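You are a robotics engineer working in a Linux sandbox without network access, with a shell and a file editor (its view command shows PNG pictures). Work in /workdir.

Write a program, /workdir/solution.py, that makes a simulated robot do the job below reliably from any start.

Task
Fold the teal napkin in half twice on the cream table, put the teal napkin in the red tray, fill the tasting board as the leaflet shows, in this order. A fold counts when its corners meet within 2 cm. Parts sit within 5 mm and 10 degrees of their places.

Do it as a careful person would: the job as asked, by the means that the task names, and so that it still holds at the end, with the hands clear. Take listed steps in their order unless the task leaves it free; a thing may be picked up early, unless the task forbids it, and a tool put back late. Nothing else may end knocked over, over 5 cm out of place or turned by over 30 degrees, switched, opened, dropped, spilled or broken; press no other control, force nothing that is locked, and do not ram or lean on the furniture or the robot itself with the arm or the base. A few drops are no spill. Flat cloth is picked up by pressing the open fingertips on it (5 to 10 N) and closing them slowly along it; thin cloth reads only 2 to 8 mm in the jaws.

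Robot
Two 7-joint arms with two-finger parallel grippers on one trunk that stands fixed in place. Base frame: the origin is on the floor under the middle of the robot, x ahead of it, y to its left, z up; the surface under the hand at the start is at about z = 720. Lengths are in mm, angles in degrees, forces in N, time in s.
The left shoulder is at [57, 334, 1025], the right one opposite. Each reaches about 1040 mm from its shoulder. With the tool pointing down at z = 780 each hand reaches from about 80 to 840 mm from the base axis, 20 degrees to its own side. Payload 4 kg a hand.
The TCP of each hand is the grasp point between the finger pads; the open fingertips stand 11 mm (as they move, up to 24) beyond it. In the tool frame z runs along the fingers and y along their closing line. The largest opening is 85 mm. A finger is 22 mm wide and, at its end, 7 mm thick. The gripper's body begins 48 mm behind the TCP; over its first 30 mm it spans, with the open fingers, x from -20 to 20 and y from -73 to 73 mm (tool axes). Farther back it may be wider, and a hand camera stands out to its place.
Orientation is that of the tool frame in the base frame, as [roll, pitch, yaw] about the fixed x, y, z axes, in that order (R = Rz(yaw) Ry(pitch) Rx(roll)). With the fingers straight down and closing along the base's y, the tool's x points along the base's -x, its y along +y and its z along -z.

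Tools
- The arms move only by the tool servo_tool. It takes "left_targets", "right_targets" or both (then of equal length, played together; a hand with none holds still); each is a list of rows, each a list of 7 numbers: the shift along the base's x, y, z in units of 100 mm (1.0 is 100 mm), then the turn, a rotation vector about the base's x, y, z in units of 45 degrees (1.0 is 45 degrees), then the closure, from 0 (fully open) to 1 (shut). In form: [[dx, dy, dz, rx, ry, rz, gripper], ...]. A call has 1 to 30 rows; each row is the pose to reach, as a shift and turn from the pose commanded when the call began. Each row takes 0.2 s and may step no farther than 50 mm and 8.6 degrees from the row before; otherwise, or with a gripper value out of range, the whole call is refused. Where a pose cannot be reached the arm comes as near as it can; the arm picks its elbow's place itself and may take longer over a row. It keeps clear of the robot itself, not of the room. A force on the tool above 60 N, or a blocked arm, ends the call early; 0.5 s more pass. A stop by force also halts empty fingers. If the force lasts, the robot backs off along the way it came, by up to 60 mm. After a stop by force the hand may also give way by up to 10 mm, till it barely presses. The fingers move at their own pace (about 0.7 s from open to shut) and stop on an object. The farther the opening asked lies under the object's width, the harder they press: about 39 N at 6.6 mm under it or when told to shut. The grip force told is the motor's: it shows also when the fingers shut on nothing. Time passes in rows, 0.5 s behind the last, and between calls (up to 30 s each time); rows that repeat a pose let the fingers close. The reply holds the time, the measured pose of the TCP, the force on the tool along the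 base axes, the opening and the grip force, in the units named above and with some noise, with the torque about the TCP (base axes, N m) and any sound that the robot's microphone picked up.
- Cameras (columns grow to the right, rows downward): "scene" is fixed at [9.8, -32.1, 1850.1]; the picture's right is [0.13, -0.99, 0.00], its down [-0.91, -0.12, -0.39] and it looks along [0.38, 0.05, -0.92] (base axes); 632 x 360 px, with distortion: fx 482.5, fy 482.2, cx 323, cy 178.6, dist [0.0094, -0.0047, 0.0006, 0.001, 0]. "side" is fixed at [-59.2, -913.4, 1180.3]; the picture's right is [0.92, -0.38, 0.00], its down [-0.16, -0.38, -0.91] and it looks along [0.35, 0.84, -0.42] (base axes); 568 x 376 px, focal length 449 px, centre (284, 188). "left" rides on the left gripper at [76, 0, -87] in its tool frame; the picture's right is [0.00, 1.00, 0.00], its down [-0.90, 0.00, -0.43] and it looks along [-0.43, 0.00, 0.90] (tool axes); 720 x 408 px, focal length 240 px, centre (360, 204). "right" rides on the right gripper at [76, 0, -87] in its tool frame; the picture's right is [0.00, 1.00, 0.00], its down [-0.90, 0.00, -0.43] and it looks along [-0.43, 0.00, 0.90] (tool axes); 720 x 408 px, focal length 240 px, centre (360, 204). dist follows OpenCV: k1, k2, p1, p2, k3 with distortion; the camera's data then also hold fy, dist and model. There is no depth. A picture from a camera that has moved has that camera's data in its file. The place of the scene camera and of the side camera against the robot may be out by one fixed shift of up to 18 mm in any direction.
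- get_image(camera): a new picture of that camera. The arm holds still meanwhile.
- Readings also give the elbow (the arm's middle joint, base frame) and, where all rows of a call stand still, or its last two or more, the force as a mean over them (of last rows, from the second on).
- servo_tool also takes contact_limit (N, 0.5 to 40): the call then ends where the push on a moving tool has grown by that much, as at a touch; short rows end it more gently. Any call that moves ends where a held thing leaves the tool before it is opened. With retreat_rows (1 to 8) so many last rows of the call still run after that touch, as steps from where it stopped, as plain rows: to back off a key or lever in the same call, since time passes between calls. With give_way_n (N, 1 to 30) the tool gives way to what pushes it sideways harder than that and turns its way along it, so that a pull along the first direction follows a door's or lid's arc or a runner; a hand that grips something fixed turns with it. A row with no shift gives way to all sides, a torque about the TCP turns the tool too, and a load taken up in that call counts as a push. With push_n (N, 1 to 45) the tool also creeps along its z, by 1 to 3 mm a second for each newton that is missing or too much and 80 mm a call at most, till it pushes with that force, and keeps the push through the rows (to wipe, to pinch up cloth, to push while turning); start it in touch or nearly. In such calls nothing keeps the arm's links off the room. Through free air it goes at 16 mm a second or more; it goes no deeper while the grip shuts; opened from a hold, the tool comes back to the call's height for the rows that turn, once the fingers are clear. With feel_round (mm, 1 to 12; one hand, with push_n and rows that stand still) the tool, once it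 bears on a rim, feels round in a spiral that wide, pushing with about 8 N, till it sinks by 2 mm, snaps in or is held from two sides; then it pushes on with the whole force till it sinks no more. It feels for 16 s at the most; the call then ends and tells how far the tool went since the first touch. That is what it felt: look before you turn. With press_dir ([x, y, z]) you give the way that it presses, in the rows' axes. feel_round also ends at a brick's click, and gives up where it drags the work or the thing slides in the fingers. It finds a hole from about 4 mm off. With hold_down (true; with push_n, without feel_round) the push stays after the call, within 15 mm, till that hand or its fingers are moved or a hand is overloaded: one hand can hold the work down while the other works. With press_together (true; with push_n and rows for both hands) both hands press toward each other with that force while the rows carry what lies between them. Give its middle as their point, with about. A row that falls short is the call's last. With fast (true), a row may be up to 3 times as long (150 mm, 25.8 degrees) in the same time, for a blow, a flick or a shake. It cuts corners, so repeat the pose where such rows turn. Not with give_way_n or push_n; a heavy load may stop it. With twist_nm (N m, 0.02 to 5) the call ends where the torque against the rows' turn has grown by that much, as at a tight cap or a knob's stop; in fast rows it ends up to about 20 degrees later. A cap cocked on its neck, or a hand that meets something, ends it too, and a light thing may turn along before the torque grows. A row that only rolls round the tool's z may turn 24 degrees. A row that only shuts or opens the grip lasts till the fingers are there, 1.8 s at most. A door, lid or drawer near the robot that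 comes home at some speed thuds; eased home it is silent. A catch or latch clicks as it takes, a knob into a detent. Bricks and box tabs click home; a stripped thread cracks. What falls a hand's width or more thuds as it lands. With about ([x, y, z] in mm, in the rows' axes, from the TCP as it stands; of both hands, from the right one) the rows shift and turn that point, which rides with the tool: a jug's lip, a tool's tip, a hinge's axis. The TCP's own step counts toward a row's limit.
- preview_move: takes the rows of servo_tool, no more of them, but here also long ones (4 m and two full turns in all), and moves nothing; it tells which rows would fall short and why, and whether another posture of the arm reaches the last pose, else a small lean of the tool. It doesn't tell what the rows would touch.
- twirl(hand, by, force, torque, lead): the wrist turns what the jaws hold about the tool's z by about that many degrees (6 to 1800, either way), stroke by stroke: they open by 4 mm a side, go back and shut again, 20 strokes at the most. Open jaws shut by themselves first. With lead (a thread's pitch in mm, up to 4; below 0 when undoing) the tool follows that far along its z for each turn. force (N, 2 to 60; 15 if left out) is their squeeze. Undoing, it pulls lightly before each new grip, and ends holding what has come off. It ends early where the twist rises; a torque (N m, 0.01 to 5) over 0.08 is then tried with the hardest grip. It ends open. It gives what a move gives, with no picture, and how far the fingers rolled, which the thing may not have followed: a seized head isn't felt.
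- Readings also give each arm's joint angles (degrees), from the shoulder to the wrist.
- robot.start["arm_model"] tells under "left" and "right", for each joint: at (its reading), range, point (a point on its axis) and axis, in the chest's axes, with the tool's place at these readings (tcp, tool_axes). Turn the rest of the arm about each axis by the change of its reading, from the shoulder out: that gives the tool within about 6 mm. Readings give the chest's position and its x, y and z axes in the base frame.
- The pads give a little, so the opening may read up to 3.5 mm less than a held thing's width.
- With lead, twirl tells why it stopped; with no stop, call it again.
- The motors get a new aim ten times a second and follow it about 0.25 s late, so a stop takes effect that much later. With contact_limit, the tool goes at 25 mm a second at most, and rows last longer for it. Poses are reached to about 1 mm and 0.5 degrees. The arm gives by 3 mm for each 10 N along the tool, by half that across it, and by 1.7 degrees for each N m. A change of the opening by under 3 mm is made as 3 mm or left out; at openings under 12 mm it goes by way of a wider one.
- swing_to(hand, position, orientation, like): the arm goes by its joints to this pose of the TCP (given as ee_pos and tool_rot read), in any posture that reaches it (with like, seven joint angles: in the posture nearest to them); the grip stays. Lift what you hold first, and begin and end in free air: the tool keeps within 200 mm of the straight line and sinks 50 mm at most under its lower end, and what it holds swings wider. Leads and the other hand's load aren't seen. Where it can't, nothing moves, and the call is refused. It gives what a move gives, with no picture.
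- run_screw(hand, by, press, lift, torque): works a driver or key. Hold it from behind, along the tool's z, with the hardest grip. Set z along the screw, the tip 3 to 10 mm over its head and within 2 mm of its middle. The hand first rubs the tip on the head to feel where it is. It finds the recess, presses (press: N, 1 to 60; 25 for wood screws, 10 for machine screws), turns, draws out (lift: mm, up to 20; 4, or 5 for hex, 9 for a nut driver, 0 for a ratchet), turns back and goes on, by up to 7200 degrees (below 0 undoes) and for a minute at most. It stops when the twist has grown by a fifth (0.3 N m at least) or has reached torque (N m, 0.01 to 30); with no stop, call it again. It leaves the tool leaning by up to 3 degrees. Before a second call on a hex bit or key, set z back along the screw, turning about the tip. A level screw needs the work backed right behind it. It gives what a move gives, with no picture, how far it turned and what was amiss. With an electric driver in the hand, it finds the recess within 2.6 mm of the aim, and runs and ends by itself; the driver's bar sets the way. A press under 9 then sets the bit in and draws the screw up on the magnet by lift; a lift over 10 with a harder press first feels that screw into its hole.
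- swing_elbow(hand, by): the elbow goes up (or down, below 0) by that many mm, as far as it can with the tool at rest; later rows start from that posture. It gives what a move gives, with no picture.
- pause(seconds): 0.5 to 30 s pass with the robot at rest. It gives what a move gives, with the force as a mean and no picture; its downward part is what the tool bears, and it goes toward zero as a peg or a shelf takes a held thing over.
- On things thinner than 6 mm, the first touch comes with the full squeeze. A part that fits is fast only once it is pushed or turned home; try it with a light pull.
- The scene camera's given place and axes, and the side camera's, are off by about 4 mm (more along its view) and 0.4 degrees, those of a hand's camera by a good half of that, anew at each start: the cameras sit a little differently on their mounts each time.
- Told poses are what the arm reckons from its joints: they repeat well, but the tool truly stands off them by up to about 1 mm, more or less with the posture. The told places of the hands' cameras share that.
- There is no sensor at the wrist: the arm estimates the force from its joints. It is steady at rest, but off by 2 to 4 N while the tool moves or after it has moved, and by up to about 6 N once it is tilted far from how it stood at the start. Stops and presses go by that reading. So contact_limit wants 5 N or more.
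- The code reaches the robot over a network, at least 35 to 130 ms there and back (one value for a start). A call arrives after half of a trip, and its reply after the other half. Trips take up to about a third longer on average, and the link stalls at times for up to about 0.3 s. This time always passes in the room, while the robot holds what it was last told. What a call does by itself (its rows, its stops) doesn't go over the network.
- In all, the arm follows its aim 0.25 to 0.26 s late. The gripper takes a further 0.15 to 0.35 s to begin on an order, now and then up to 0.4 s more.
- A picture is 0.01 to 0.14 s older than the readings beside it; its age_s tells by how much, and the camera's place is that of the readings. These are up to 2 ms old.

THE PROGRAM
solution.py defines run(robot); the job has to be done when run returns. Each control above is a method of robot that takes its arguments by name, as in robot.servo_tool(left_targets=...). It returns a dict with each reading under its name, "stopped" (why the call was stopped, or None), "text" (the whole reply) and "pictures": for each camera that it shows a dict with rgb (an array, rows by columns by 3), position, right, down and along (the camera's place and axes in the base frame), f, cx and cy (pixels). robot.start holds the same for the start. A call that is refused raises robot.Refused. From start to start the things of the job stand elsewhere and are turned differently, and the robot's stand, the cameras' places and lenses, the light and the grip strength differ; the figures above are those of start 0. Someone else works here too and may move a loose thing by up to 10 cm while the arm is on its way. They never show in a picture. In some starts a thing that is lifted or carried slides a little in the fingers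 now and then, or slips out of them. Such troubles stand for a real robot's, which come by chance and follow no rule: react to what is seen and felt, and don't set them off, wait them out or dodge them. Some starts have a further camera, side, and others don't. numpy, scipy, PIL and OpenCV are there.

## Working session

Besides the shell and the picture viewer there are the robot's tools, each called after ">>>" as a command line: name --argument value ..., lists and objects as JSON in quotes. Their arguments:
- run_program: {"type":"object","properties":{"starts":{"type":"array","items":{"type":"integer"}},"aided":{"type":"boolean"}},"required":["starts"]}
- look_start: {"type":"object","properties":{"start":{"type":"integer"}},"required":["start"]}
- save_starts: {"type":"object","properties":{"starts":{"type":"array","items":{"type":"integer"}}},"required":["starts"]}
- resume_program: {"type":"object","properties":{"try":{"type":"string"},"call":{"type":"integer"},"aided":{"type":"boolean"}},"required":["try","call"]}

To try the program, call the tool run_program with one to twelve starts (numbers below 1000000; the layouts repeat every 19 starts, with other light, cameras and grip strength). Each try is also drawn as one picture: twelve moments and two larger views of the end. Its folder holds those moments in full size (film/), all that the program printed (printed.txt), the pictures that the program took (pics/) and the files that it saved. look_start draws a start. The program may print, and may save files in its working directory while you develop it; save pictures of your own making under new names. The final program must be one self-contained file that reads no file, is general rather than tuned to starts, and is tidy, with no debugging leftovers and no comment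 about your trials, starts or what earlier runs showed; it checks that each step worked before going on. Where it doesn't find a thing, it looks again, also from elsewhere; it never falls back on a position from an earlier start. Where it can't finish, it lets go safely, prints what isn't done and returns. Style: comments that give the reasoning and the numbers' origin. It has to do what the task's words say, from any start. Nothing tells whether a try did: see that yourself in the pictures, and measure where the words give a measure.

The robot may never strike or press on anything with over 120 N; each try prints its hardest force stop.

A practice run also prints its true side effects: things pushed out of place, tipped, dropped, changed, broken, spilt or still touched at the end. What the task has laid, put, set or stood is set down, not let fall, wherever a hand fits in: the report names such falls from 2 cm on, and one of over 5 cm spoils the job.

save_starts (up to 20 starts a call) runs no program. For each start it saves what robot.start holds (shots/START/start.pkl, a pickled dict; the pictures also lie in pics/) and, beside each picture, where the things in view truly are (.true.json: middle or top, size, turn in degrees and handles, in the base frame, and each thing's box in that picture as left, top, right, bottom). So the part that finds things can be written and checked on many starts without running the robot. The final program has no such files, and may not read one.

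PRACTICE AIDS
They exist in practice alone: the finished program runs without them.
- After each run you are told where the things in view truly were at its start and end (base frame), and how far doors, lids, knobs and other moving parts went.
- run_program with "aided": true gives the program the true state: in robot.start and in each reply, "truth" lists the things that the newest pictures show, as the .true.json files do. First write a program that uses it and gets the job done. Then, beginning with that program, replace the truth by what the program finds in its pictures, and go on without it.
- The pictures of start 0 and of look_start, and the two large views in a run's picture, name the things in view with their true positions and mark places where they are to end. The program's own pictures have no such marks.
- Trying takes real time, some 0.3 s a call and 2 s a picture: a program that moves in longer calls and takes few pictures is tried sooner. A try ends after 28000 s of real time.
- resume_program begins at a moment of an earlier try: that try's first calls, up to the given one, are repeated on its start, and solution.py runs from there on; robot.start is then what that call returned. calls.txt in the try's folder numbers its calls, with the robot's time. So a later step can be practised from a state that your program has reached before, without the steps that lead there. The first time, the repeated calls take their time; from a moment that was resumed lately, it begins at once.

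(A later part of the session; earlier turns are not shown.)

```bash
cd /workdir && cat src/c_find.py exp/common.py exp/e11.py exp/q.py
```

```text
# ------------------------------------------------------------------ models
# A model lists groups of points, in the thing's own axes and from the table up, with the shade that each group shows.
# The sizes were measured in pictures of the parts.

BOARD_TOP, TASTER_TOP, RACK_TOP, RACK_FLOOR = 20.0, 59.0, 29.0, 7.0
WELLS = dict(zip(FLAVOURS, [(-8, 88), (-8, 8), (-8, -72)]))
HOLES = {(30, 108): "number", (30, 54): "spoon", (30, -26): "spoon", (30, -106): "spoon"}
Peg = namedtuple("Peg", "length thickness width end bore squeeze_to depth")
PEGS = {   # end and bore are the radii of its lower end and of its hole; a wafer is brittle, so it gets a light grip
    "number": Peg(88, 9, 28, 3.2, 5.0, 2.0, 14.0), "spoon": Peg(88, 3, 18, 0.0, 3.9, 0.0, 14.0),
    "wafer": Peg(70, 10, 10, 3.2, 5.5, 7.0, 23.0)}
SLOTS = {y: kind for y, kind in zip(range(-120, 121, 40), ["number"] + 3 * ["spoon"] + 3 * ["wafer"])}
SHAPES = {   # footprint, height and rounding
    "table": ((610, 1290), 0, 0), "board": ((96, 245), BOARD_TOP, 0), "rack": ((50, 275), 95, 0),
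    "leaflet": ((193, 420), 265, 0), "tray": ((210, 210), 20, 10), **{name: ((0, 0), 60, 25) for name in FLAVOURS},
}


def lattice(xs, ys, zs):
    return np.array([(x, y, z) for x in xs for y in ys for z in zs], float)


def rings(centres, radii, z, count=8):
    return np.array([at(np.add(centre, r * heading(360 * i / count + 20 * r)), z)
                     for centre in centres for r in radii for i in range(count)])


def frames(size, offsets, z, count=4):
    """Points along a rectangle's edges, moved outwards by each of the offsets."""
    (a, b), along = np.divide(size, 2), np.linspace(-0.8, 0.8, count)
    return np.concatenate([points for d in offsets
                           for points in (lattice((-a - d, a + d), b * along, [z]), lattice(a * along, (-b - d, b + d), [z]))])


def peg_points(kind, place, foot):
    """Points on a peg that stands at `place` with its foot at that height."""
    across, heights = {"number": ((-11, 11), (62, 72, 85)), "spoon": ((-5, 0, 5), (66, 75, 84)),
                       "wafer": ((-2, 2), (42, 50, 58, 66))}[kind]
    return lattice([place[0]], np.add(place[1], across), np.add(foot, heights))


def model(name, slots=SLOTS):
    size = SHAPES[name][0]
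    if name == "table":
        def near(insets):
            return lattice(np.subtract(insets, size[0] / 2), np.linspace(-600, 600, 21), [0])
        return [("edge", near((-1, 1))), ("not edge", near((5, 10, 25))), ("vanilla", near((3, 10, 25))),
                ("edge", frames(size, (-6, 0, 6), 0, 16)), ("not edge", frames(size, (-20,), 0, 12))]
    if name == "board":
        return [("wood", frames(size, (-1.5, -4, -12), BOARD_TOP)), ("not wood", frames(size, (2, 7, 16), BOARD_TOP))]
    if name == "tray":
        return [("red", frames((230, 230), (-1.5, -4, -12, -40), 20)), ("not red", frames((230, 230), (1.5, 4, 12), 20))]
    if name == "leaflet":
        def face(ys):
            return np.array([(193 * (t - 0.5), y, 265 * t) for t in np.linspace(0.02, 0.5, 10) for y in ys])
        return [("edge", face((-212, -208))), ("white", face((-204, -200))), ("not edge", face((-202,))),
                ("edge", lattice((-98, -95), np.linspace(-200, 200, 20), [0]))]
    if name == "rack":
        pegs = [(kind, np.concatenate([peg_points(kind, (0, y), RACK_FLOOR) for y in slots if slots[y] == kind]))
                for kind in sorted(set(slots.values()))]
        rim = np.arange(-130, 131, 20)
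        return pegs + [("white", lattice((-22, -14, 14, 22), rim, [RACK_TOP])), ("not white", lattice((-40,), rim, [0])),
                       ("not white", np.concatenate([rings([(0, y) for y in SLOTS], [1.5], RACK_TOP, 3)]))]
    return [("dark", rings([(0, 0)], (1.5, 3.5), TASTER_TOP, 4)), (name, rings([(0, 0)], (10, 14), TASTER_TOP - 5)),
            ("edge", rings([(0, 0)], (24,), 33, 16)), ("not edge", rings([(0, 0)], (12,), TASTER_TOP - 5))]


def rate(views, groups, centres, yaw):
    """How well a model fits the views at each of the centres: the geometric mean of its groups' fits."""
    if len(centres) > 20000:   # OpenCV samples fewer than 2^15 rows at a time
        return np.concatenate([rate(views, groups, part, yaw) for part in np.array_split(centres, 2)])
    rating = np.ones(len(centres))
    for shade, points in groups:
        turned = np.column_stack([Box((0, 0), yaw, (0, 0), 0).place(points[:, :2]), TABLE + points[:, 2]])
        places = np.column_stack([centres, np.zeros(len(centres))])[:, None] + turned
        fit, seen = sum(view.sample(places, np.dstack([view.shade(shade), view.clear])).sum(1) for view in views).T
        rating *= fit / np.maximum(seen, 0.4 * len(points)) + 0.01   # a group that is mostly hidden proves little
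    return rating ** (1 / len(groups))


def match(views, name, centre, reach, yaw=0.0, turn=0.0, slots=SLOTS, allowed=None):
    """The best placing of a thing within `reach` (along x and y) of a centre and `turn` of a yaw, and its rating."""
    groups, (size, height, radius) = model(name, slots), SHAPES[name]
    step, reach = (12.0 if name in ("board", "tray") else 4.0), np.ones(2) * reach
    swing = np.degrees(step / max(norm(size) / 2, 1))
    while True:
        xs, ys = (step * np.arange(-n, n + 1) for n in np.ceil(reach / step))
        centres = np.asarray(centre, float)[:2] + np.stack(np.meshgrid(xs, ys), -1).reshape(-1, 2)
        yaws = yaw + swing * np.arange(-np.ceil(turn / swing), np.ceil(turn / swing) + 1)
        ratings = np.array([rate(views, groups, centres, angle) for angle in yaws]) * (allowed(centres) if allowed else 1)
        i, j = np.unravel_index(np.argmax(ratings), ratings.shape)
        centre, yaw = centres[j], yaws[i]
        if step < 0.6:
            return Box(centre, yaw, size, height, radius), float(ratings[i, j])
        reach, turn, step, swing = np.full(2, 1.3 * step), 1.3 * swing * (turn > 0), step / 3, swing / 3


class Scout:
    """Finds things with the hands' cameras and keeps the room up to date."""

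    SURE = {"table": 0.5, "leaflet": 0.4, "board": 0.7, "tray": 0.7, "rack": 0.65, **dict.fromkeys(FLAVOURS, 0.5)}
    TURN = {"board": 20, "rack": 20, "tray": 45}

    def __init__(self, job):
        self.job, self.arms, self.room = job, job.arms, job.room

    def spot(self, name, views, centre, reach, turn=None):
        """Notes where a thing is if the views show it within reach of a centre; tells whether they do."""
        room = self.room

        def free(centres):   # the leaflet has pictures of tasters, and the rack has dark spots
            others = [room.things[other] for other in ("leaflet", "rack") if other in room.things]
            return np.all([box.distance(centres) > 12 for box in others] + [room.table.distance(centres) < -12], axis=0)

        box, rating = match(views, name, centre, reach, room.things[name].yaw if name in room.things else 0.0,
                            self.TURN.get(name, 0) if turn is None else turn, room.slots, free if name in FLAVOURS else None)
        dbg.found(name, box, rating)  #D
        if rating > self.SURE[name]:
            room.things[name] = box
        return rating > self.SURE[name]

    def search(self, name, centre=None):
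        """Looks for a thing round the place where it should be: from two sides, then from higher up and farther."""
        hand = "right" if name == "tray" else "left"
        centre = self.room.things[name].centre if centre is None else centre
        self.job.park(OTHER[hand])
        for height, yaw, aside, reach in ((340, 180, 50, 130), (450, 90, 120, 250), (450, 180, 140, 380)):
            yaw = yaw if hand == "left" else -yaw
            # The picture is wide but not tall, so the two views lie one behind the other.
            views = [self.job.view(hand, centre + side * aside * heading(yaw), height, yaw) for side in (1, -1)]
            if self.spot(name, views, centre, reach):
                return
        raise GiveUp(f"the {name} is not to be seen")

    def confirm(self, name, view):
        """Finds a thing more exactly in a close view, which also shows whether someone has moved it."""
        box = self.room.things[name]
        if not self.spot(name, [view], box.centre, 8, min(self.TURN.get(name, 0), 2)):
            raise Setback(f"the {name} was not where it had been")
        return self.room.things[name]

    def survey(self):
        """Finds everything; gives the middle of the napkin. The first views are from above the tallest things."""
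        arms, room, views = self.arms, self.room, {hand: [] for hand in HANDS}
        self.job.straighten("left")
        for left, right in ((330, -400), (130, -230)):
            self.job.go({"left": Pose([400, left, 1050], 90), "right": Pose([450, right, 1050], -90)}, step=45)
            for hand in HANDS:
                views[hand].append(arms.picture(hand))
        everywhere = views["left"] + views["right"]
        room.table, rating = match(everywhere, "table", (580, -75), 180)
        dbg.found("table", room.table, rating)  #D
        if rating < self.SURE["table"]:
            raise GiveUp("the table is not to be seen")
        for name, hand, local, reach in (("leaflet", "left", (190, 380), (50, 120)), ("board", "left", (-100, 300), (170, 250)),
                                         ("rack", "left", (40, 300), (130, 200)), ("tray", "right", (0, -300), (200, 250))):
            if not self.spot(name, views[hand], room.table.place(local), reach):
                self.search(name, room.table.place(local))
        self.job.retry(lambda: self.calibrate("right", "tray", 400), lambda: self.search("tray"))
        self.job.retry(lambda: self.calibrate("left", "board", 215), lambda: self.search("board"))
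        behind = room.things["board"].place((140, -20))
        close = [self.job.view("left", behind + [0, y], 400, 180) for y in (120, -120)]
        for name in FLAVOURS:
            if not self.spot(name, close, behind, (230, 380)):
                self.search(name, behind)
        return max((Outline(view, room) for view in everywhere + close), key=lambda outline: outline.area * (1 + outline.whole))

    def holes(self, view):
        """For each of the board's small holes that a view shows: its place on the board, and where it is seen."""
        board = self.room.things["board"]
        seen = [(local, view.hole(at(board.place(local), TABLE + BOARD_TOP), PEGS[kind].bore)) for local, kind in HOLES.items()]
        return [(local, place) for local, place in seen if place is not None]

    def calibrate(self, hand, name, height):
        """Finds how far a camera sits off its told place: that error turns with the hand, while a thing stays put."""
        yaws = (25, 205) if hand == "left" else (-90, -270)
        seen = []
        for yaw in yaws:
            view = self.job.view(hand, self.room.things[name].centre, height, yaw)
            box = self.confirm(name, view)
            marks = self.holes(view) if name == "board" else [((0, 0), at(box.centre, TABLE + box.height))]
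            seen += [(view, local, place) for local, place in marks]
        # The unknowns are the thing's shift and turn, and the camera's shift; a slight pull to 0 settles what is not seen.
        rows, errors = [0.05 * np.eye(6)], [np.zeros(6)]
        for view, local, place in seen:
            ray, arm = place - view.position, box.place(local) - box.centre
            moves = view.axes[:, :2] - np.outer(view.axes[:, 2], ray[:2] / ray[2])
            rows.append(np.column_stack([np.eye(2), perp(arm) / 100, -moves.T]))
            errors.append(place[:2] - box.place(local))
        fit = np.linalg.lstsq(np.concatenate(rows), np.concatenate(errors), rcond=None)[0]
        box.centre, box.yaw = box.centre + fit[:2], box.yaw + np.degrees(fit[2] / 100)
        self.arms.lens[hand] += fit[3:]
        dbg.log('lens', hand, fit[3:].round(1), len(seen), np.abs(np.concatenate(rows) @ fit - np.concatenate(errors))[6:].max().round(1)); dbg.found(name, box, 9)  #D

import time,os,glob
class Limit(Exception): pass
class Dbg:
    a=None; cap=1e9
    def log(s,*a):
        with open('log.txt','a') as f: print(*a,file=f)
    V={}
    def var(s,k,d): return s.V.get(k,d)
    def limit(s):
        if s.a.reply['clock']>s.cap: raise Limit()
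    def ws(s): return ' '.join(f"{h[0]} {s.a.width(h)}/{s.a.squeeze(h):.0f}" for h in HANDS)
    def own(s):
        n=s.a.truth.get('teal napkin'); return n and np.array(n['own_corners'])
    def truth(s,tag,cam=None):
        if not s.a.aided: 
            s.log(s.a.reply['clock'],tag); return
        if cam: s.a.picture(cam)
        o=s.own(); d=lambda i,j:round(norm(o[i]-o[j])); n=s.a.truth['teal napkin']
        s.log(s.a.reply['clock'],'#%d'%s.a.n,tag,o.astype(int).tolist(),'d',d(0,1),d(1,2),d(2,3),d(3,0),'x',d(0,2),d(1,3),'top',n['top_z'],'open',n['lies_open'])
    def cloth(s,tag,o,held=None):
        s.truth(tag)
        if o.area: s.log('    area %.2f'%(o.area/SIDE**2),o.whole,o.rectangle().size.round(1),[(c.p.round().tolist(),round(c.angle),np.round(c.lengths).tolist(),round(c.blunt))+(() if held is None else (round(norm(at(c.p,TABLE)-held)),)) for c in o.corners if c.angle<125])
    NAMES={'table':'cream table','board':'tasting board','rack':'garnish rack','leaflet':'tasting leaflet','tray':'red tray','number':'table number','spoon':'gelato spoon','wafer':'wafer roll'}
    def near(s,name,xy):
        name=s.NAMES.get(name,name if 'taster' in name else name+' taster')
        c=[t for t in getattr(s.a,'all',[]) if t['name']==name]
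        return min(c,key=lambda t:norm(np.array(t.get('centre',t.get('top'))[:2])-xy[:2]),default=None)
    def found(s,name,box,rating):
        t=s.near(name,box.centre)
        s.log('  found',name,'%.2f'%rating,box.centre.round(),*(('err',(box.centre-t.get('centre',t.get('top'))[:2]).round(1),'' if name in FLAVOURS else round(wrap(box.yaw-t['yaw'],90),1)) if t else ()))
    def aim(s,name,xy):
        s.cur=name; t=s.near(name,xy); s.log(s.a.reply['clock'],'#%d'%s.a.n,'AIM',name,(xy[:2]-t['centre'][:2]).round(1) if t else '')
    def part(s,tag,parts=None,mouth=None):
        a=s.a; out=[]; r=a.reply; snd=[l for l in r['text'].split('\n') if 'click' in l or 'thud' in l]
        if a.aided and tag in('LOST',): a.picture('scene')
        if parts: s.foot=parts.foot_place(); out=['foot',s.foot.round(1)]+(['to mouth',(s.foot-mouth).round(1)] if mouth is not None else [])
        t=s.near(s.cur,s.foot) if hasattr(s,'foot') else None
        if t: out+=['true',np.array(t['centre'][:2]+t['foot_top_z'][:1]).astype(int),'tilt',t['tilt'],'yaw',t['yaw']]
        s.log('  ',r['clock'],tag,*out,'w',a.width('left'),a.squeeze('left'),'F',a.force('left').round(),*snd)
dbg=Dbg(); log=dbg.log; np.set_printoptions(suppress=True)
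class X(Arms):
    def __init__(s,robot):
        super().__init__(robot); s.truth={}; s.keep(robot.start); s.aided=bool(s.truth); dbg.a=s; s.n=0
    def keep(s,r):
        if r.get('truth'):
            s.all=r['truth']
            for t in r['truth']: s.truth[t['name']]=t
    def call(s,tool,**k):
        r=super().call(tool,**k); s.keep(r); s.n+=1
        if r['stopped'] and 'contact_limit' not in k: log('STOP',tool,r['stopped'])
        odd=[l[:170]+str([np.round(r[h+'_elbow']).tolist() for h in HANDS]) for l in r['text'].split('\n') if 'short' in l or 'sound' in l or 'heard' in l]
        if odd: log('TEXT',r['clock'],odd)
        return r
    def picture(s,c):
        r=s.robot.get_image(camera=c); s.keep(r); s.n+=1
        return View(r['pictures'][c], s.width(c), s.lens[c]) if c in HANDS else None
    def thing(s,name): return s.truth.get(name)
    def st(s,h,tag=''):
        p=s.pose(h); log(f"{tag} t={s.reply['clock']} {h} p={p.p} yaw={p.yaw:.1f} lean={p.lean.round(1)} F={s.force(h)} w={s.width(h)} q={np.round(s.reply[h+'_joint angles']).tolist()}")
def home(a):
    r=a.call('swing_to',hand='left',position=[340,330,1050],orientation=[180,0,-90],like=[0,20,-10,90,5,70,80]); a.unwrap_yaw('left')
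def start_no(): return int(os.getcwd().split('start')[-1])
run0=run; Arms=X
Dbg.now=lambda s:time.strftime('%M:%S')
def run(robot):
    k=start_no(); dbg.cap=450; dbg.V=dict(lift=(15,24)[k%2],napkin=not 1900<=k<3800,board=k>=1900)
    try: run0(robot)
    except Limit: log('LIMIT')
def resume(robot,run,start):
    a=X(robot)
    for h in HANDS:
        if a.width(h)<12: a.opening[h]=0.0
    import sys,re; sys.path.insert(0,'/workdir'); import tr
    T={t['name']:t for t in tr.truth(start%19)}; a.picture('scene'); T.update(a.truth); room=Room()
    for k,(size,height,radius) in SHAPES.items():
        t=T[dbg.NAMES.get(k,k+' taster')]; box=Box(t.get('centre',t.get('top')),wrap(t['yaw']+90,90),size,height,radius)
        if k=='table': room.table=box
        else: room.things[k]=box
    for l in open(f'/workdir/runs/{run}_start{start}/log.txt'):
        m=re.match(r'lens (\w+) \[(.*?)\]',l)
        if m: a.lens[m[1]]=np.array(m[2].split(),float)
    job=Job(a,room); n=Napkin(job,np.array(T['teal napkin']['centre'][:2])); n.choose_spot(); log('FLAT 0')
    return a,job,n
def fold_tray(n,tray=True,**V):
    dbg.V=V; n.second_fold()
    if tray: n.into_tray(n.room.things['tray'])
    else: n.folded()
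    dbg.truth('END','scene')
def run(robot):
    f=sorted(glob.glob('/workdir/q/*.py'))[0]; src=open(f).read(); os.rename(f,'variant.txt'); log('VARIANT',f,src.split('\n')[1])
    g=globals(); g['robot']=robot; exec(src,g)
```

```bash
cd /workdir && cat src/g_parts.py; cat m1.py; cat ss.py; cat fs.py; cat pk.py; cat lg.sh; cat ed.py
```

```text
# ----------------------------------------------------------- tasting board

class Parts:
    """Moves the tasters and pegs with the left hand."""

    TASTER_GRIP = 43.0   # TCP above a taster's foot: the pads then hold its rim and stay clear of the board
    WELL_DEPTH = 14.0

    def __init__(self, job, scout):
        self.job, self.arms, self.room, self.scout = job, job.arms, job.room, scout
        self.taken = None   # the pose in which the held part was taken
        self.foot = None    # its lower end, in the tool's axes
        self.seated = {}    # what is in the board, with its place in the board's axes

    # ---- handling

    def foot_place(self):
        pose = self.arms.pose("left")
        return pose.p + pose.axes @ self.foot

    def with_foot_at(self, point, turn):
        pose = self.taken.turned(turn)
        return pose.but(p=point - pose.axes @ self.foot)

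    def roomiest(self, poses, without):
        """Of some poses, the nearest one that has room enough."""
        def merit(pose):
            turn = abs(pose.yaw - self.arms.yaw["left"])
            return min(self.room.hand_gap(pose, without), 12) - 0.02 * turn - 0.1 * norm(pose.lean) - norm(self.arms.overreach("left", pose))
        return max(poses, key=merit)

    def yaws(self, place):
        return self.arms.middle_yaw("left", place) + np.arange(-140, 141, 10)

    def holds(self):
        """Empty jaws either reach their opening without force, or are shut."""
        if self.arms.squeeze("left") < 1.2 or self.arms.width("left") < 1.5:
            self.job.loads.pop("left", None)
        return "left" in self.job.loads

    def carry(self, goal, without=()):
        self.job.travel("left", goal, without)
        if not self.holds():
            raise Setback("the part slipped from the fingers")

    def grasp(self, pose, foot, width, opening, radius):
        """Goes down round a part, shuts the jaws to `opening`, and lifts the part clear of its hole."""
        self.job.go({"left": pose.shifted(32 * UP)}, step=30)
        self.job.go({"left": pose}, step=5, contact_limit=10)
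        self.job.go({"left": pose.but(opening=opening)}, rest=3)
        self.taken = self.arms.pose("left")
        self.foot = self.taken.axes.T @ (foot - self.taken.p) * [1, 0, 1]   # the jaws have centred it
        dbg.part('gripped', self)  #D
        if self.arms.width("left") < width + 3:
            self.job.loads["left"] = (norm(self.foot), radius)
        if not self.holds():
            raise Setback("the fingers missed the part")
        self.job.go({"left": self.taken.shifted(28 * UP)}, step=10)

    def release(self, opening):
        """Lets go, rises, and gives the picture from there."""
        now = self.arms.pose("left").but(opening=opening)
        self.job.loads.pop("left", None)
        self.arms.move({"left": now}, rest=3)
        self.arms.move({"left": [now.shifted(15 * UP), now.shifted(55 * UP)]}, step=16)
        dbg.part('released')  #D
        return self.arms.picture("left")

    def lower(self, mouth, turn, depth, force=7):
        """Lowers the part at a place until it bears or is that deep; gives how far below the place its foot has come."""
        above = self.with_foot_at(mouth + 6 * UP, turn)
        self.job.go({"left": above}, step=16)
        self.job.go({"left": above})   # a second go takes out what the first fell short by
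        dbg.part('above', self, mouth)  #D
        self.arms.move({"left": above.shifted(-(depth + 6) * UP)}, step=2.5, contact_limit=force)
        dbg.part('lowered', self, mouth)  #D
        if not self.holds():
            raise Setback("the part slipped from the fingers")
        return mouth[2] - self.foot_place()[2]

    def feel_in(self, mouth):
        """Feels round for the hole that the part has missed; gives the same as `lower`."""
        self.arms.play({"left": [self.arms.pose("left")] * 3}, push_n=8, press_dir=[0, 0, -1], feel_round=4)
        dbg.part('felt', self, mouth); dbg.log(self.arms.reply['text'][:200])  #D
        return mouth[2] - self.foot_place()[2]

    def bare_places(self, without=()):
        """Places on the table round the board, and how far each is from the nearest thing or edge."""
        places = self.room.things["board"].place(lattice(np.arange(-90, 270, 10), np.arange(-200, 210, 10), [0])[:, :2])
        return places, np.minimum(self.room.gap(places, without), -self.room.table.distance(places))

    # ---- board

    def board_place(self, local, height=BOARD_TOP):
        return at(self.room.things["board"].place(local), TABLE + height)

    def find_board(self):
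        """Finds the board anew; what is in it has moved with it."""
        self.scout.search("board")
        board = self.room.things["board"]
        view = self.job.view("left", board.centre, 250 + self.job.loads.get("left", (0,))[0] / 2, 180)
        seen = [(local, place[:2]) for local, place in self.scout.holes(view) if local not in self.seated.values()]
        if seen:
            board.centre = board.centre + np.median([place - board.place(local) for local, place in seen], axis=0)
        for name, local in self.seated.items():
            self.room.things[name].centre = board.place(local)
        dbg.found('board', board, len(seen))  #D

    # ---- tasters

    def taster_top(self, name):
        """Finds the hole in the top of the taster that the hand hovers over."""
        view = self.arms.picture("left")
        box = self.scout.confirm(name, view)
        top = view.hole(at(box.centre, TABLE + TASTER_TOP), PEGS["wafer"].bore, 8)
        if top is None:
            raise Setback(f"the {name} taster's top is not to be seen")
        return top[:2]

    def take_taster(self, name):
        def grip(xy, yaw):
            return self.job.leaning("left", at(xy, TABLE + self.TASTER_GRIP), 0, yaw, 70.0, level=True)

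        if self.holds():
            return
        centre = self.room.things[name].centre
        pose = self.roomiest([grip(centre, yaw) for yaw in self.yaws(centre)], [name])
        self.job.travel("left", pose.shifted(85 * UP))
        centre = self.room.things[name].centre = self.taster_top(name)
        dbg.aim(name + ' taster', centre)  #D
        self.grasp(grip(centre, pose.yaw), at(centre, TABLE), 49.5, 45.0, 28)

    def over(self, name, foot, height):
        """Carries the held taster to above a place, turned so that the jaws have room to open; gives that turn."""
        poses = [self.with_foot_at(foot, yaw - self.taken.yaw).but(opening=62.0) for yaw in self.yaws(foot)]
        turn = self.roomiest(poses, [name]).yaw - self.taken.yaw
        self.carry(self.with_foot_at(foot + height * UP, turn), [name])
        return turn

    def stand(self, name, area=None):
        """Stands the held taster on the nearest free place, well away from an area if one is given."""
        places, free = self.bare_places([name])
        merit = np.minimum(free, 62) - 0.01 * np.linalg.norm(places - self.foot_place()[:2], axis=1)
        foot = at(places[np.argmax(merit + (np.minimum(area.distance(places) - 130, 0) if area else 0))], TABLE)
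        self.lower(foot, self.over(name, foot, 25), 12)
        self.room.things[name].centre = foot[:2]
        self.release(64.0)

    def clear_away(self, area):
        """Moves the tasters that are near an area of the table to free places on the left."""
        def set_aside(name):
            self.take_taster(name)
            self.stand(name, area)

        for name in sorted(FLAVOURS, key=lambda name: -self.room.things[name].centre[1]):
            if area.distance(self.room.things[name].centre) < 78:
                self.job.park("right")
                self.job.retry(lambda: set_aside(name), lambda: self.recover(name))

    def seat_taster(self, name):
        self.take_taster(name)
        mouth = self.board_place(WELLS[name])
        turn = self.over(name, mouth - 10 * UP, 60)
        # The taster hides its well, but the board's edges show whether that is still in its place.
        board = self.room.things["board"]
        rating = rate([self.arms.picture("left")], model("board"), board.centre[None], board.yaw)[0]
        dbg.log('  board there %.2f' % rating)  #D
        if rating < 0.2:
            raise Setback("the board was not where it had been")
        depth = self.lower(mouth, turn, self.WELL_DEPTH + 10)
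        if depth < 6:
            depth = self.feel_in(mouth)
        if depth < 6:
            self.job.lift("left")
            self.stand(name)
            raise Setback(f"the {name} taster would not go into its well")
        box = self.room.things[name]
        box.centre = mouth[:2]
        top = self.release(62.0).hole(mouth + (TASTER_TOP - self.WELL_DEPTH) * UP, PEGS["wafer"].bore)
        dbg.log('  top', None if top is None else (top - mouth).round(1))  #D
        if top is None:
            raise Setback(f"the {name} taster does not sit in its well")
        box.height, self.seated[name] = box.height + BOARD_TOP - self.WELL_DEPTH, WELLS[name]

    # ---- pegs

    def take_peg(self, kind):
        """Takes the peg of that kind that is nearest to the hand's camera, with the jaws on its flat faces."""
        if self.holds():
            return
        peg, slot = PEGS[kind], min((y for y, other in self.room.slots.items() if other == kind), default=None)
        if slot is None:
            raise GiveUp(f"no {kind} is left in the rack")

        def grip():
            rack = self.room.things["rack"]
            foot = at(rack.place((0, slot)), TABLE + RACK_FLOOR)
            return self.job.leaning("left", foot + (peg.length - 4) * UP, 0, rack.yaw + 90, 28.0, level=True), foot

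        self.job.travel("left", self.job.in_reach("left", grip()[0].shifted(110 * UP)))
        self.scout.confirm("rack", self.arms.picture("left"))
        dbg.aim(kind, grip()[1])  #D
        self.grasp(*grip(), peg.thickness, peg.squeeze_to, 15)
        del self.room.slots[slot]

    def find_foot(self, kind, mouth, turn):
        """Holds the peg over bare table near a place, and measures where its end is, at the height taken for it."""
        places, free = self.bare_places()
        background = places[np.argmax(np.minimum(free, 45) - 0.02 * np.linalg.norm(places - mouth[:2] - [100, 0], axis=1))]
        pose = self.with_foot_at(at(background, max(mouth[2] + 35, TABLE + 80)), turn)
        foot = pose.p + pose.axes @ self.foot
        sight = foot - pose.p - pose.axes @ HAND_CAMERA
        self.carry(pose.shifted(at(sight[:2] * (foot[2] - TABLE) / sight[2], 0)))
        foot = self.arms.picture("left").peg_end(self.foot_place(), PEGS[kind].end)
        if foot is None:
            raise Setback(f"the {kind}'s end is not to be seen")
        dbg.part('foot %s w %.1f' % ((foot - self.foot_place())[:2].round(1), dbg.band), self)  #D
        pose = self.arms.pose("left")
        self.foot = pose.axes.T @ (foot - pose.p)

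    def insert(self, kind, name, local, height):
        """Takes a peg and sets it into the hole at that place of the board and that height."""
        peg, board, mouth = PEGS[kind], self.room.things["board"], self.board_place(local, height)
        self.take_peg(kind)
        turn = board.yaw + 90 - self.taken.yaw
        for attempt in range(3):
            self.find_foot(kind, mouth, turn)
            self.carry(self.with_foot_at(mouth + 35 * UP, turn))
            found = self.arms.picture("left").hole(mouth, peg.bore)
            dbg.log('  hole', None if found is None else (found - mouth).round(1), round(dbg.contrast, 2))  #D
            if found is None:
                raise Setback(f"the hole for the {kind} is not to be seen")
            # A wafer would break if it were driven home, so it is let go just short of the bottom.
            depth = self.lower(found, turn, peg.depth - 3, 5) if kind == "wafer" else self.lower(found, turn, peg.depth + 10)
            if depth < 6 and attempt:
                depth = self.feel_in(found)
            if depth >= 6:
                break
            # It has touched beside the hole, which tells its true length below the fingers.
            self.foot = self.foot + self.arms.pose("left").axes.T @ (min(depth, 0) * UP)
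        else:
            raise Setback(f"the {kind} would not go into its hole")
        view, foot = self.release(24.0), height - peg.depth
        # A peg may lean in its hole, which moves its upper part by some millimetres.
        leans = found[:2] + lattice(range(-8, 9, 2), range(-8, 9, 4), [0])[:, :2]
        rating = rate([view], [(kind, peg_points(kind, (0, 0), foot))], leans, board.yaw).max()
        dbg.log('  stands %.2f' % rating)  #D
        if rating < 0.3:
            raise Setback(f"the {kind} does not stand in its hole")
        self.room.things[name] = Box(found, board.yaw, (peg.thickness, peg.width), foot + peg.length)
        self.seated[name] = local

    # ---- all

    def recover(self, source):
        """Gets the hand clear, and finds the part's source again if it was lost."""
        holding = self.holds()
        dbg.part('LOST' if not holding else 'recover')  #D
        self.job.lift("left")
        if not holding:
            self.scout.search(source)

    def put_back(self):
        """Sets a part that could not be placed down where it was taken."""
        if self.holds():
            self.job.lift("left")
            self.carry(self.taken.shifted(45 * UP))
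            self.arms.move({"left": self.taken}, step=3, contact_limit=6)
            self.release(self.arms.width("left") + 15)
        elif self.arms.pose("left").p[2] < TABLE + 90:
            self.job.lift("left")

    def fill(self):
        """Goes through the leaflet's steps in their order; gives what was left undone."""
        def into_board(local, kind):
            name = f"{kind} in hole {list(HOLES).index(local) + 1}"
            return name, "rack", partial(self.insert, kind, name, local, BOARD_TOP)

        def wafer(flavour):
            if flavour not in self.seated:
                raise GiveUp("its taster is not in the board")
            self.insert("wafer", "wafer in " + flavour, WELLS[flavour], BOARD_TOP - self.WELL_DEPTH + TASTER_TOP)

        def recover(source):
            self.recover(source)
            self.find_board()

        pegs, undone = [into_board(local, kind) for local, kind in HOLES.items()], []
        steps = pegs[:1] + [(name + " taster", name, partial(self.seat_taster, name)) for name in FLAVOURS]
        steps += [("wafer in " + name, "rack", partial(wafer, name)) for name in FLAVOURS] + pegs[1:]
        self.job.park("right")
        for name, source, action in steps:
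            dbg.log('STEP', name, self.arms.reply['clock'])  #D
            try:
                self.job.retry(action, partial(recover, source), 4)
            except GiveUp as why:
                undone.append(f"{name}: {why}")
                dbg.log('GIVEUP', undone[-1])  #D
                self.put_back()
        return undone
import sys,os; sys.path.insert(0,'/workdir'); os.makedirs('/tmp/mk_start0',exist_ok=True); os.chdir('/tmp/mk_start0')
import numpy as np, solution as S, mock, ds
O=dict(ni=S.Napkin.__init__,ji=S.Job.__init__,sl=S.Napkin.slide,ff=S.Parts.find_foot,lo=S.Parts.lower,gr=S.Parts.grasp,it=S.Napkin.iron)
for K in map(int,sys.argv[1:]):
    k=K%19; S.start_no=lambda:K; T=ds.full(k)
    print('start',K); open('log.txt','w'); S.dbg.a=None; m=mock.Mock(k); st={}; m.start['truth']=T
    def ini(s,job,c): O['ni'](s,job,c); st['n']=s
    def ji(s,a,r): O['ji'](s,a,r); st['room']=m.room=r
    S.Napkin.__init__=ini; S.Job.__init__=ji
    def match(views,name,centre,reach,yaw=0,turn=0,slots=None,allowed=None):
        if name in st['room'].things: return st['room'].things[name],1
        t=ds.named(T,S.dbg.NAMES.get(name,name+' taster')); size,h,r=S.SHAPES[name]
        if not t: return S.Box(st['room'].table.place((194,400)),0,size,h,r),1
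        return S.Box(ds.pos(t[0]),S.wrap(t[0]['yaw'],90),size,h,r),1
    S.match=match; S.View.hole=lambda s,mouth,r,w=6:mouth; S.dbg.contrast=0; S.View.peg_end=lambda s,foot,r:foot; S.dbg.band=0; S.rate=lambda *a:np.ones(1); S.LAYER=0.5
    def grasp(s,pose,foot,w,*r): m.part=w; O['gr'](s,pose,foot,w,*r)
    def lower(s,mouth,turn,depth,f=7): return O['lo'](s,mouth,turn,min(depth,12),f)
    S.Parts.grasp=grasp; S.Parts.lower=lower
    heap=ds.pos(ds.named(T,'teal napkin')[0])[:2]+np.array([[0,110],[60,20],[50,-70],[-60,-80],[-70,30]])
    def render(fs):
        n=st.get('n')
        if n is None or n.spot is None: return heap
        sp=n.spot
        if 'fan_out' in fs: st['p']=n.tips('right')[:2]+np.array([[0,0],[70,210],[80,320],[0,400],[-85,315],[-70,190]] if K>=3800 else [[0,0],[-80,200],[-80,260],[(90,-70)[K%2],405],[70,150]] if K%2==0 else [[0,0],[-70,150],[-70,405],[80,260],[80,200]])
        elif 'tent' in fs and 'look_left' in fs:
            h=n.tips('right')[:2]; st['p']=h+np.array([[0,0],[-234,200],[-40,430],[0,390]])@sp.axes; st['flat']=1
        elif 'take_corner' in fs: pass
        elif 'square_up' in fs or 'first_fold' in fs: st['p']=sp.corners()
        elif 'spread' in fs: st['p']=sp.corners()+[[6,6],[0,0],[-6,-6],[0,0]] if st.get('flat') else st.get('p',heap)
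        elif 'second_fold' in fs and 'fold' not in fs:
            st['p']=S.Box(n.centre,sp.yaw,(146,315),0).corners() if not st.get('slid') else S.Box(n.centre,0,(315,146),0).corners()
        elif n.spine is not None and 'into_tray' in fs and 'folded' in fs and st.get('ironed'): st['p']=S.Box(n.centre,S.bearing(n.spine),(150,150),0).corners()
        elif n.spine is not None: st['p']=S.Box(n.centre,S.bearing(n.spine),(150,150),0).corners()
        return st.get('p',heap)
    def slide(s,*a): O['sl'](s,*a); st['slid']=1
    S.Napkin.slide=slide; m.render=render
    S.run(m)
    print('  ',[l.strip()[:90] for l in open('log.txt') if l.startswith(('spot','SETB','GIVE'))])
"""ss.py RUN starts: compact story of the spread"""
import sys,re,ast,numpy as np,glob
run=sys.argv[1]
starts=sys.argv[2:] or sorted([d.split('start')[-1] for d in glob.glob(f'runs/{run}_start*')],key=int)
for s in starts:
    out=[]; L=open(f'runs/{run}_start{s}/log.txt').read().split('\n')
    for i,l in enumerate(L):
        if l.startswith('FLAT'): out.append('FLAT'+l.split()[1].split('.')[0]); break
        m=re.match(r'\s*([\d.]+) (?:#\d+ )?(\w+)(?: (\[\[.*\]\]) d (\d+) (\d+) (\d+) (\d+) x (\d+) (\d+))?',l)
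        if m and m[2] in('look','fan','tent','trailed','pulled'):
            a=re.search(r'area ([\d.]+)',L[i+1]); t=f'\n  {float(m[1]):.0f} ' if m[2]=='look' else ''
            if m[3]: out.append(t+m[2]+(f'({a[1]})' if a else '')+(f'x{m[8]}/{m[9]}' if m[2] in('fan','tent') else '[%s %s %s %s]'%m.groups()[3:7]))
            else: out.append(t+m[2]+(f'({a[1]})' if a else ''))
        elif ' pinch ' in l: out.append(l.split()[1][0].upper()+l.split(' op ')[1].split()[0].split('.')[0]+':'+l.split(' w ')[1].split()[0])
        elif l.startswith(('  hem','  tip','  flat')): out.append(' '.join(l.split()[:1]+(l.split()[1:] if 'flat' in l else [])))
        elif l.startswith(('SETB','GIVE','STOP','TEXT','LIM')): out.append('!'+l[8:50])
    print(s,*out)
"""fs.py RUN starts: compact story of the folds"""
import sys,re,ast,numpy as np,itertools
run=sys.argv[1]
import glob
starts=sys.argv[2:] or sorted([d.split('start')[-1] for d in glob.glob(f'runs/{run}_start*')],key=int)
for s in starts:
    out=[]; on=False; L=open(f'runs/{run}_start{s}/log.txt').read().split('\n'); n=0
    for i,l in enumerate(L):
        if l.startswith('FLAT'): on=True; out.append('\n  F'+l.split()[1].split('.')[0]); n=0
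        if not on: continue
        m=re.match(r'\s*([\d.]+) #\d+ (\w+) (\[\[.*\]\]) d .* top ([\d.]+)',l)
        if m:
            o=np.array(ast.literal_eval(m[3])); D=sorted(np.linalg.norm(o[a]-o[b]) for a,b in itertools.combinations(range(4),2))
            v=f'{D[-1]:.0f}' if D[-1]<120 else (f'{D[0]:.0f},{D[1]:.0f}' if D[1]<120 else 'flat')
            z=''
            if m[2]=='hang': z='z'+'/'.join(str(k) for k in o[:,2]-o[:,2].min())
            if m[2]=='pinched' and D[1]<120: z='L%.0f/%.0f'%tuple(d for d in (np.linalg.norm(o[a]-o[(a+1)%4]) for a in range(4)) if d>120)
            if m[2]=='look':
                r=re.search(r'\[\s*([\d.]+)\s+([\d.]+)\s*\]',L[i+1]); z=f'[{float(r[1]):.0f}x{float(r[2]):.0f}]t{int(float(m[4]))-720}' if r else ''
            if m[2] not in('dipped','staged','END') and v!='flat': out.append(f'{m[2][:4]} {v}{z}')
            if m[2]=='dragged' and D[-1]>120: out.append('\n   ')
        elif re.match(r'\s+(pinched|again|lifted|l \d)',l): out.append(re.sub(r'\s+',' ',l.strip()).replace('pinched ','P').replace('again ','A').replace('lifted ','U').replace('l ','').replace(' r ','|'))
        elif l.startswith(('SETB','GIVE','STOP','TEXT')): out.append(l[:60])
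        elif l.startswith('DONE folding'): out.append('\n   ')
        elif 'pinch right' in l: out.append('p'+l.split(' w ')[1].split()[0])
    print(s,*out)
"""pictures of logged tags: pk.py RUN TAG[,TAG] [-n LAST] starts... -> prints files"""
import sys,re,glob
def files(run,s,tags):
    d=f'runs/{run}_start{s}'; calls=[l.split() for l in open(d+'/calls.txt')]
    pics=[f for f in sorted(glob.glob(d+'/pics/*.png'),key=lambda f:int(f.split('/')[-1].split('_')[0])) if '/000_' not in f]
    gi=[c for c in calls if c[-1]=='get_image']; off=len(gi)-len(pics); out=[]
    for l in open(d+'/log.txt'):
        m=re.match(r'\s*([\d.]+) (?:#\d+ )?(\w+)',l)
        if m and m[2] in tags:
            cand=[i for i,c in enumerate(gi) if float(c[1])<float(m[1])+0.8]
            out.append(pics[cand[-1]-off])
    return out
if __name__=='__main__':
    a=sys.argv[3:]; n=None
    if '-n' in a: i=a.index('-n'); n=int(a[i+1]); del a[i:i+2]
    for s in a:
        f=files(sys.argv[1],s,sys.argv[2].split(','))
        print(*(f[-n:] if n else f))
#!/bin/bash
grep -v '^TRUTH' runs/$1_start$2/log.txt | grep -E "${3:-.}" | sed -E 's/\.0\b//g; s/, /,/g; s/ +/ /g; s/([0-9]\.[0-9])[0-9]+/\1/g; s/ [0-9]{2}:[0-9]{2} / /; s/\. / /g; s/\.\]/]/g' | cut -c1-${W:-170}
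def sub(f,a,b,n=1):
    s=open(f).read(); assert a in s,(f,a); open(f,'w').write(s.replace(a,b) if n==0 else s.replace(a,b,n))
def between(f,start,end,new):
    s=open(f).read(); i=s.index(start); j=s.index(end,i) if end else len(s); open(f,'w').write(s[:i]+new+s[j:])
```

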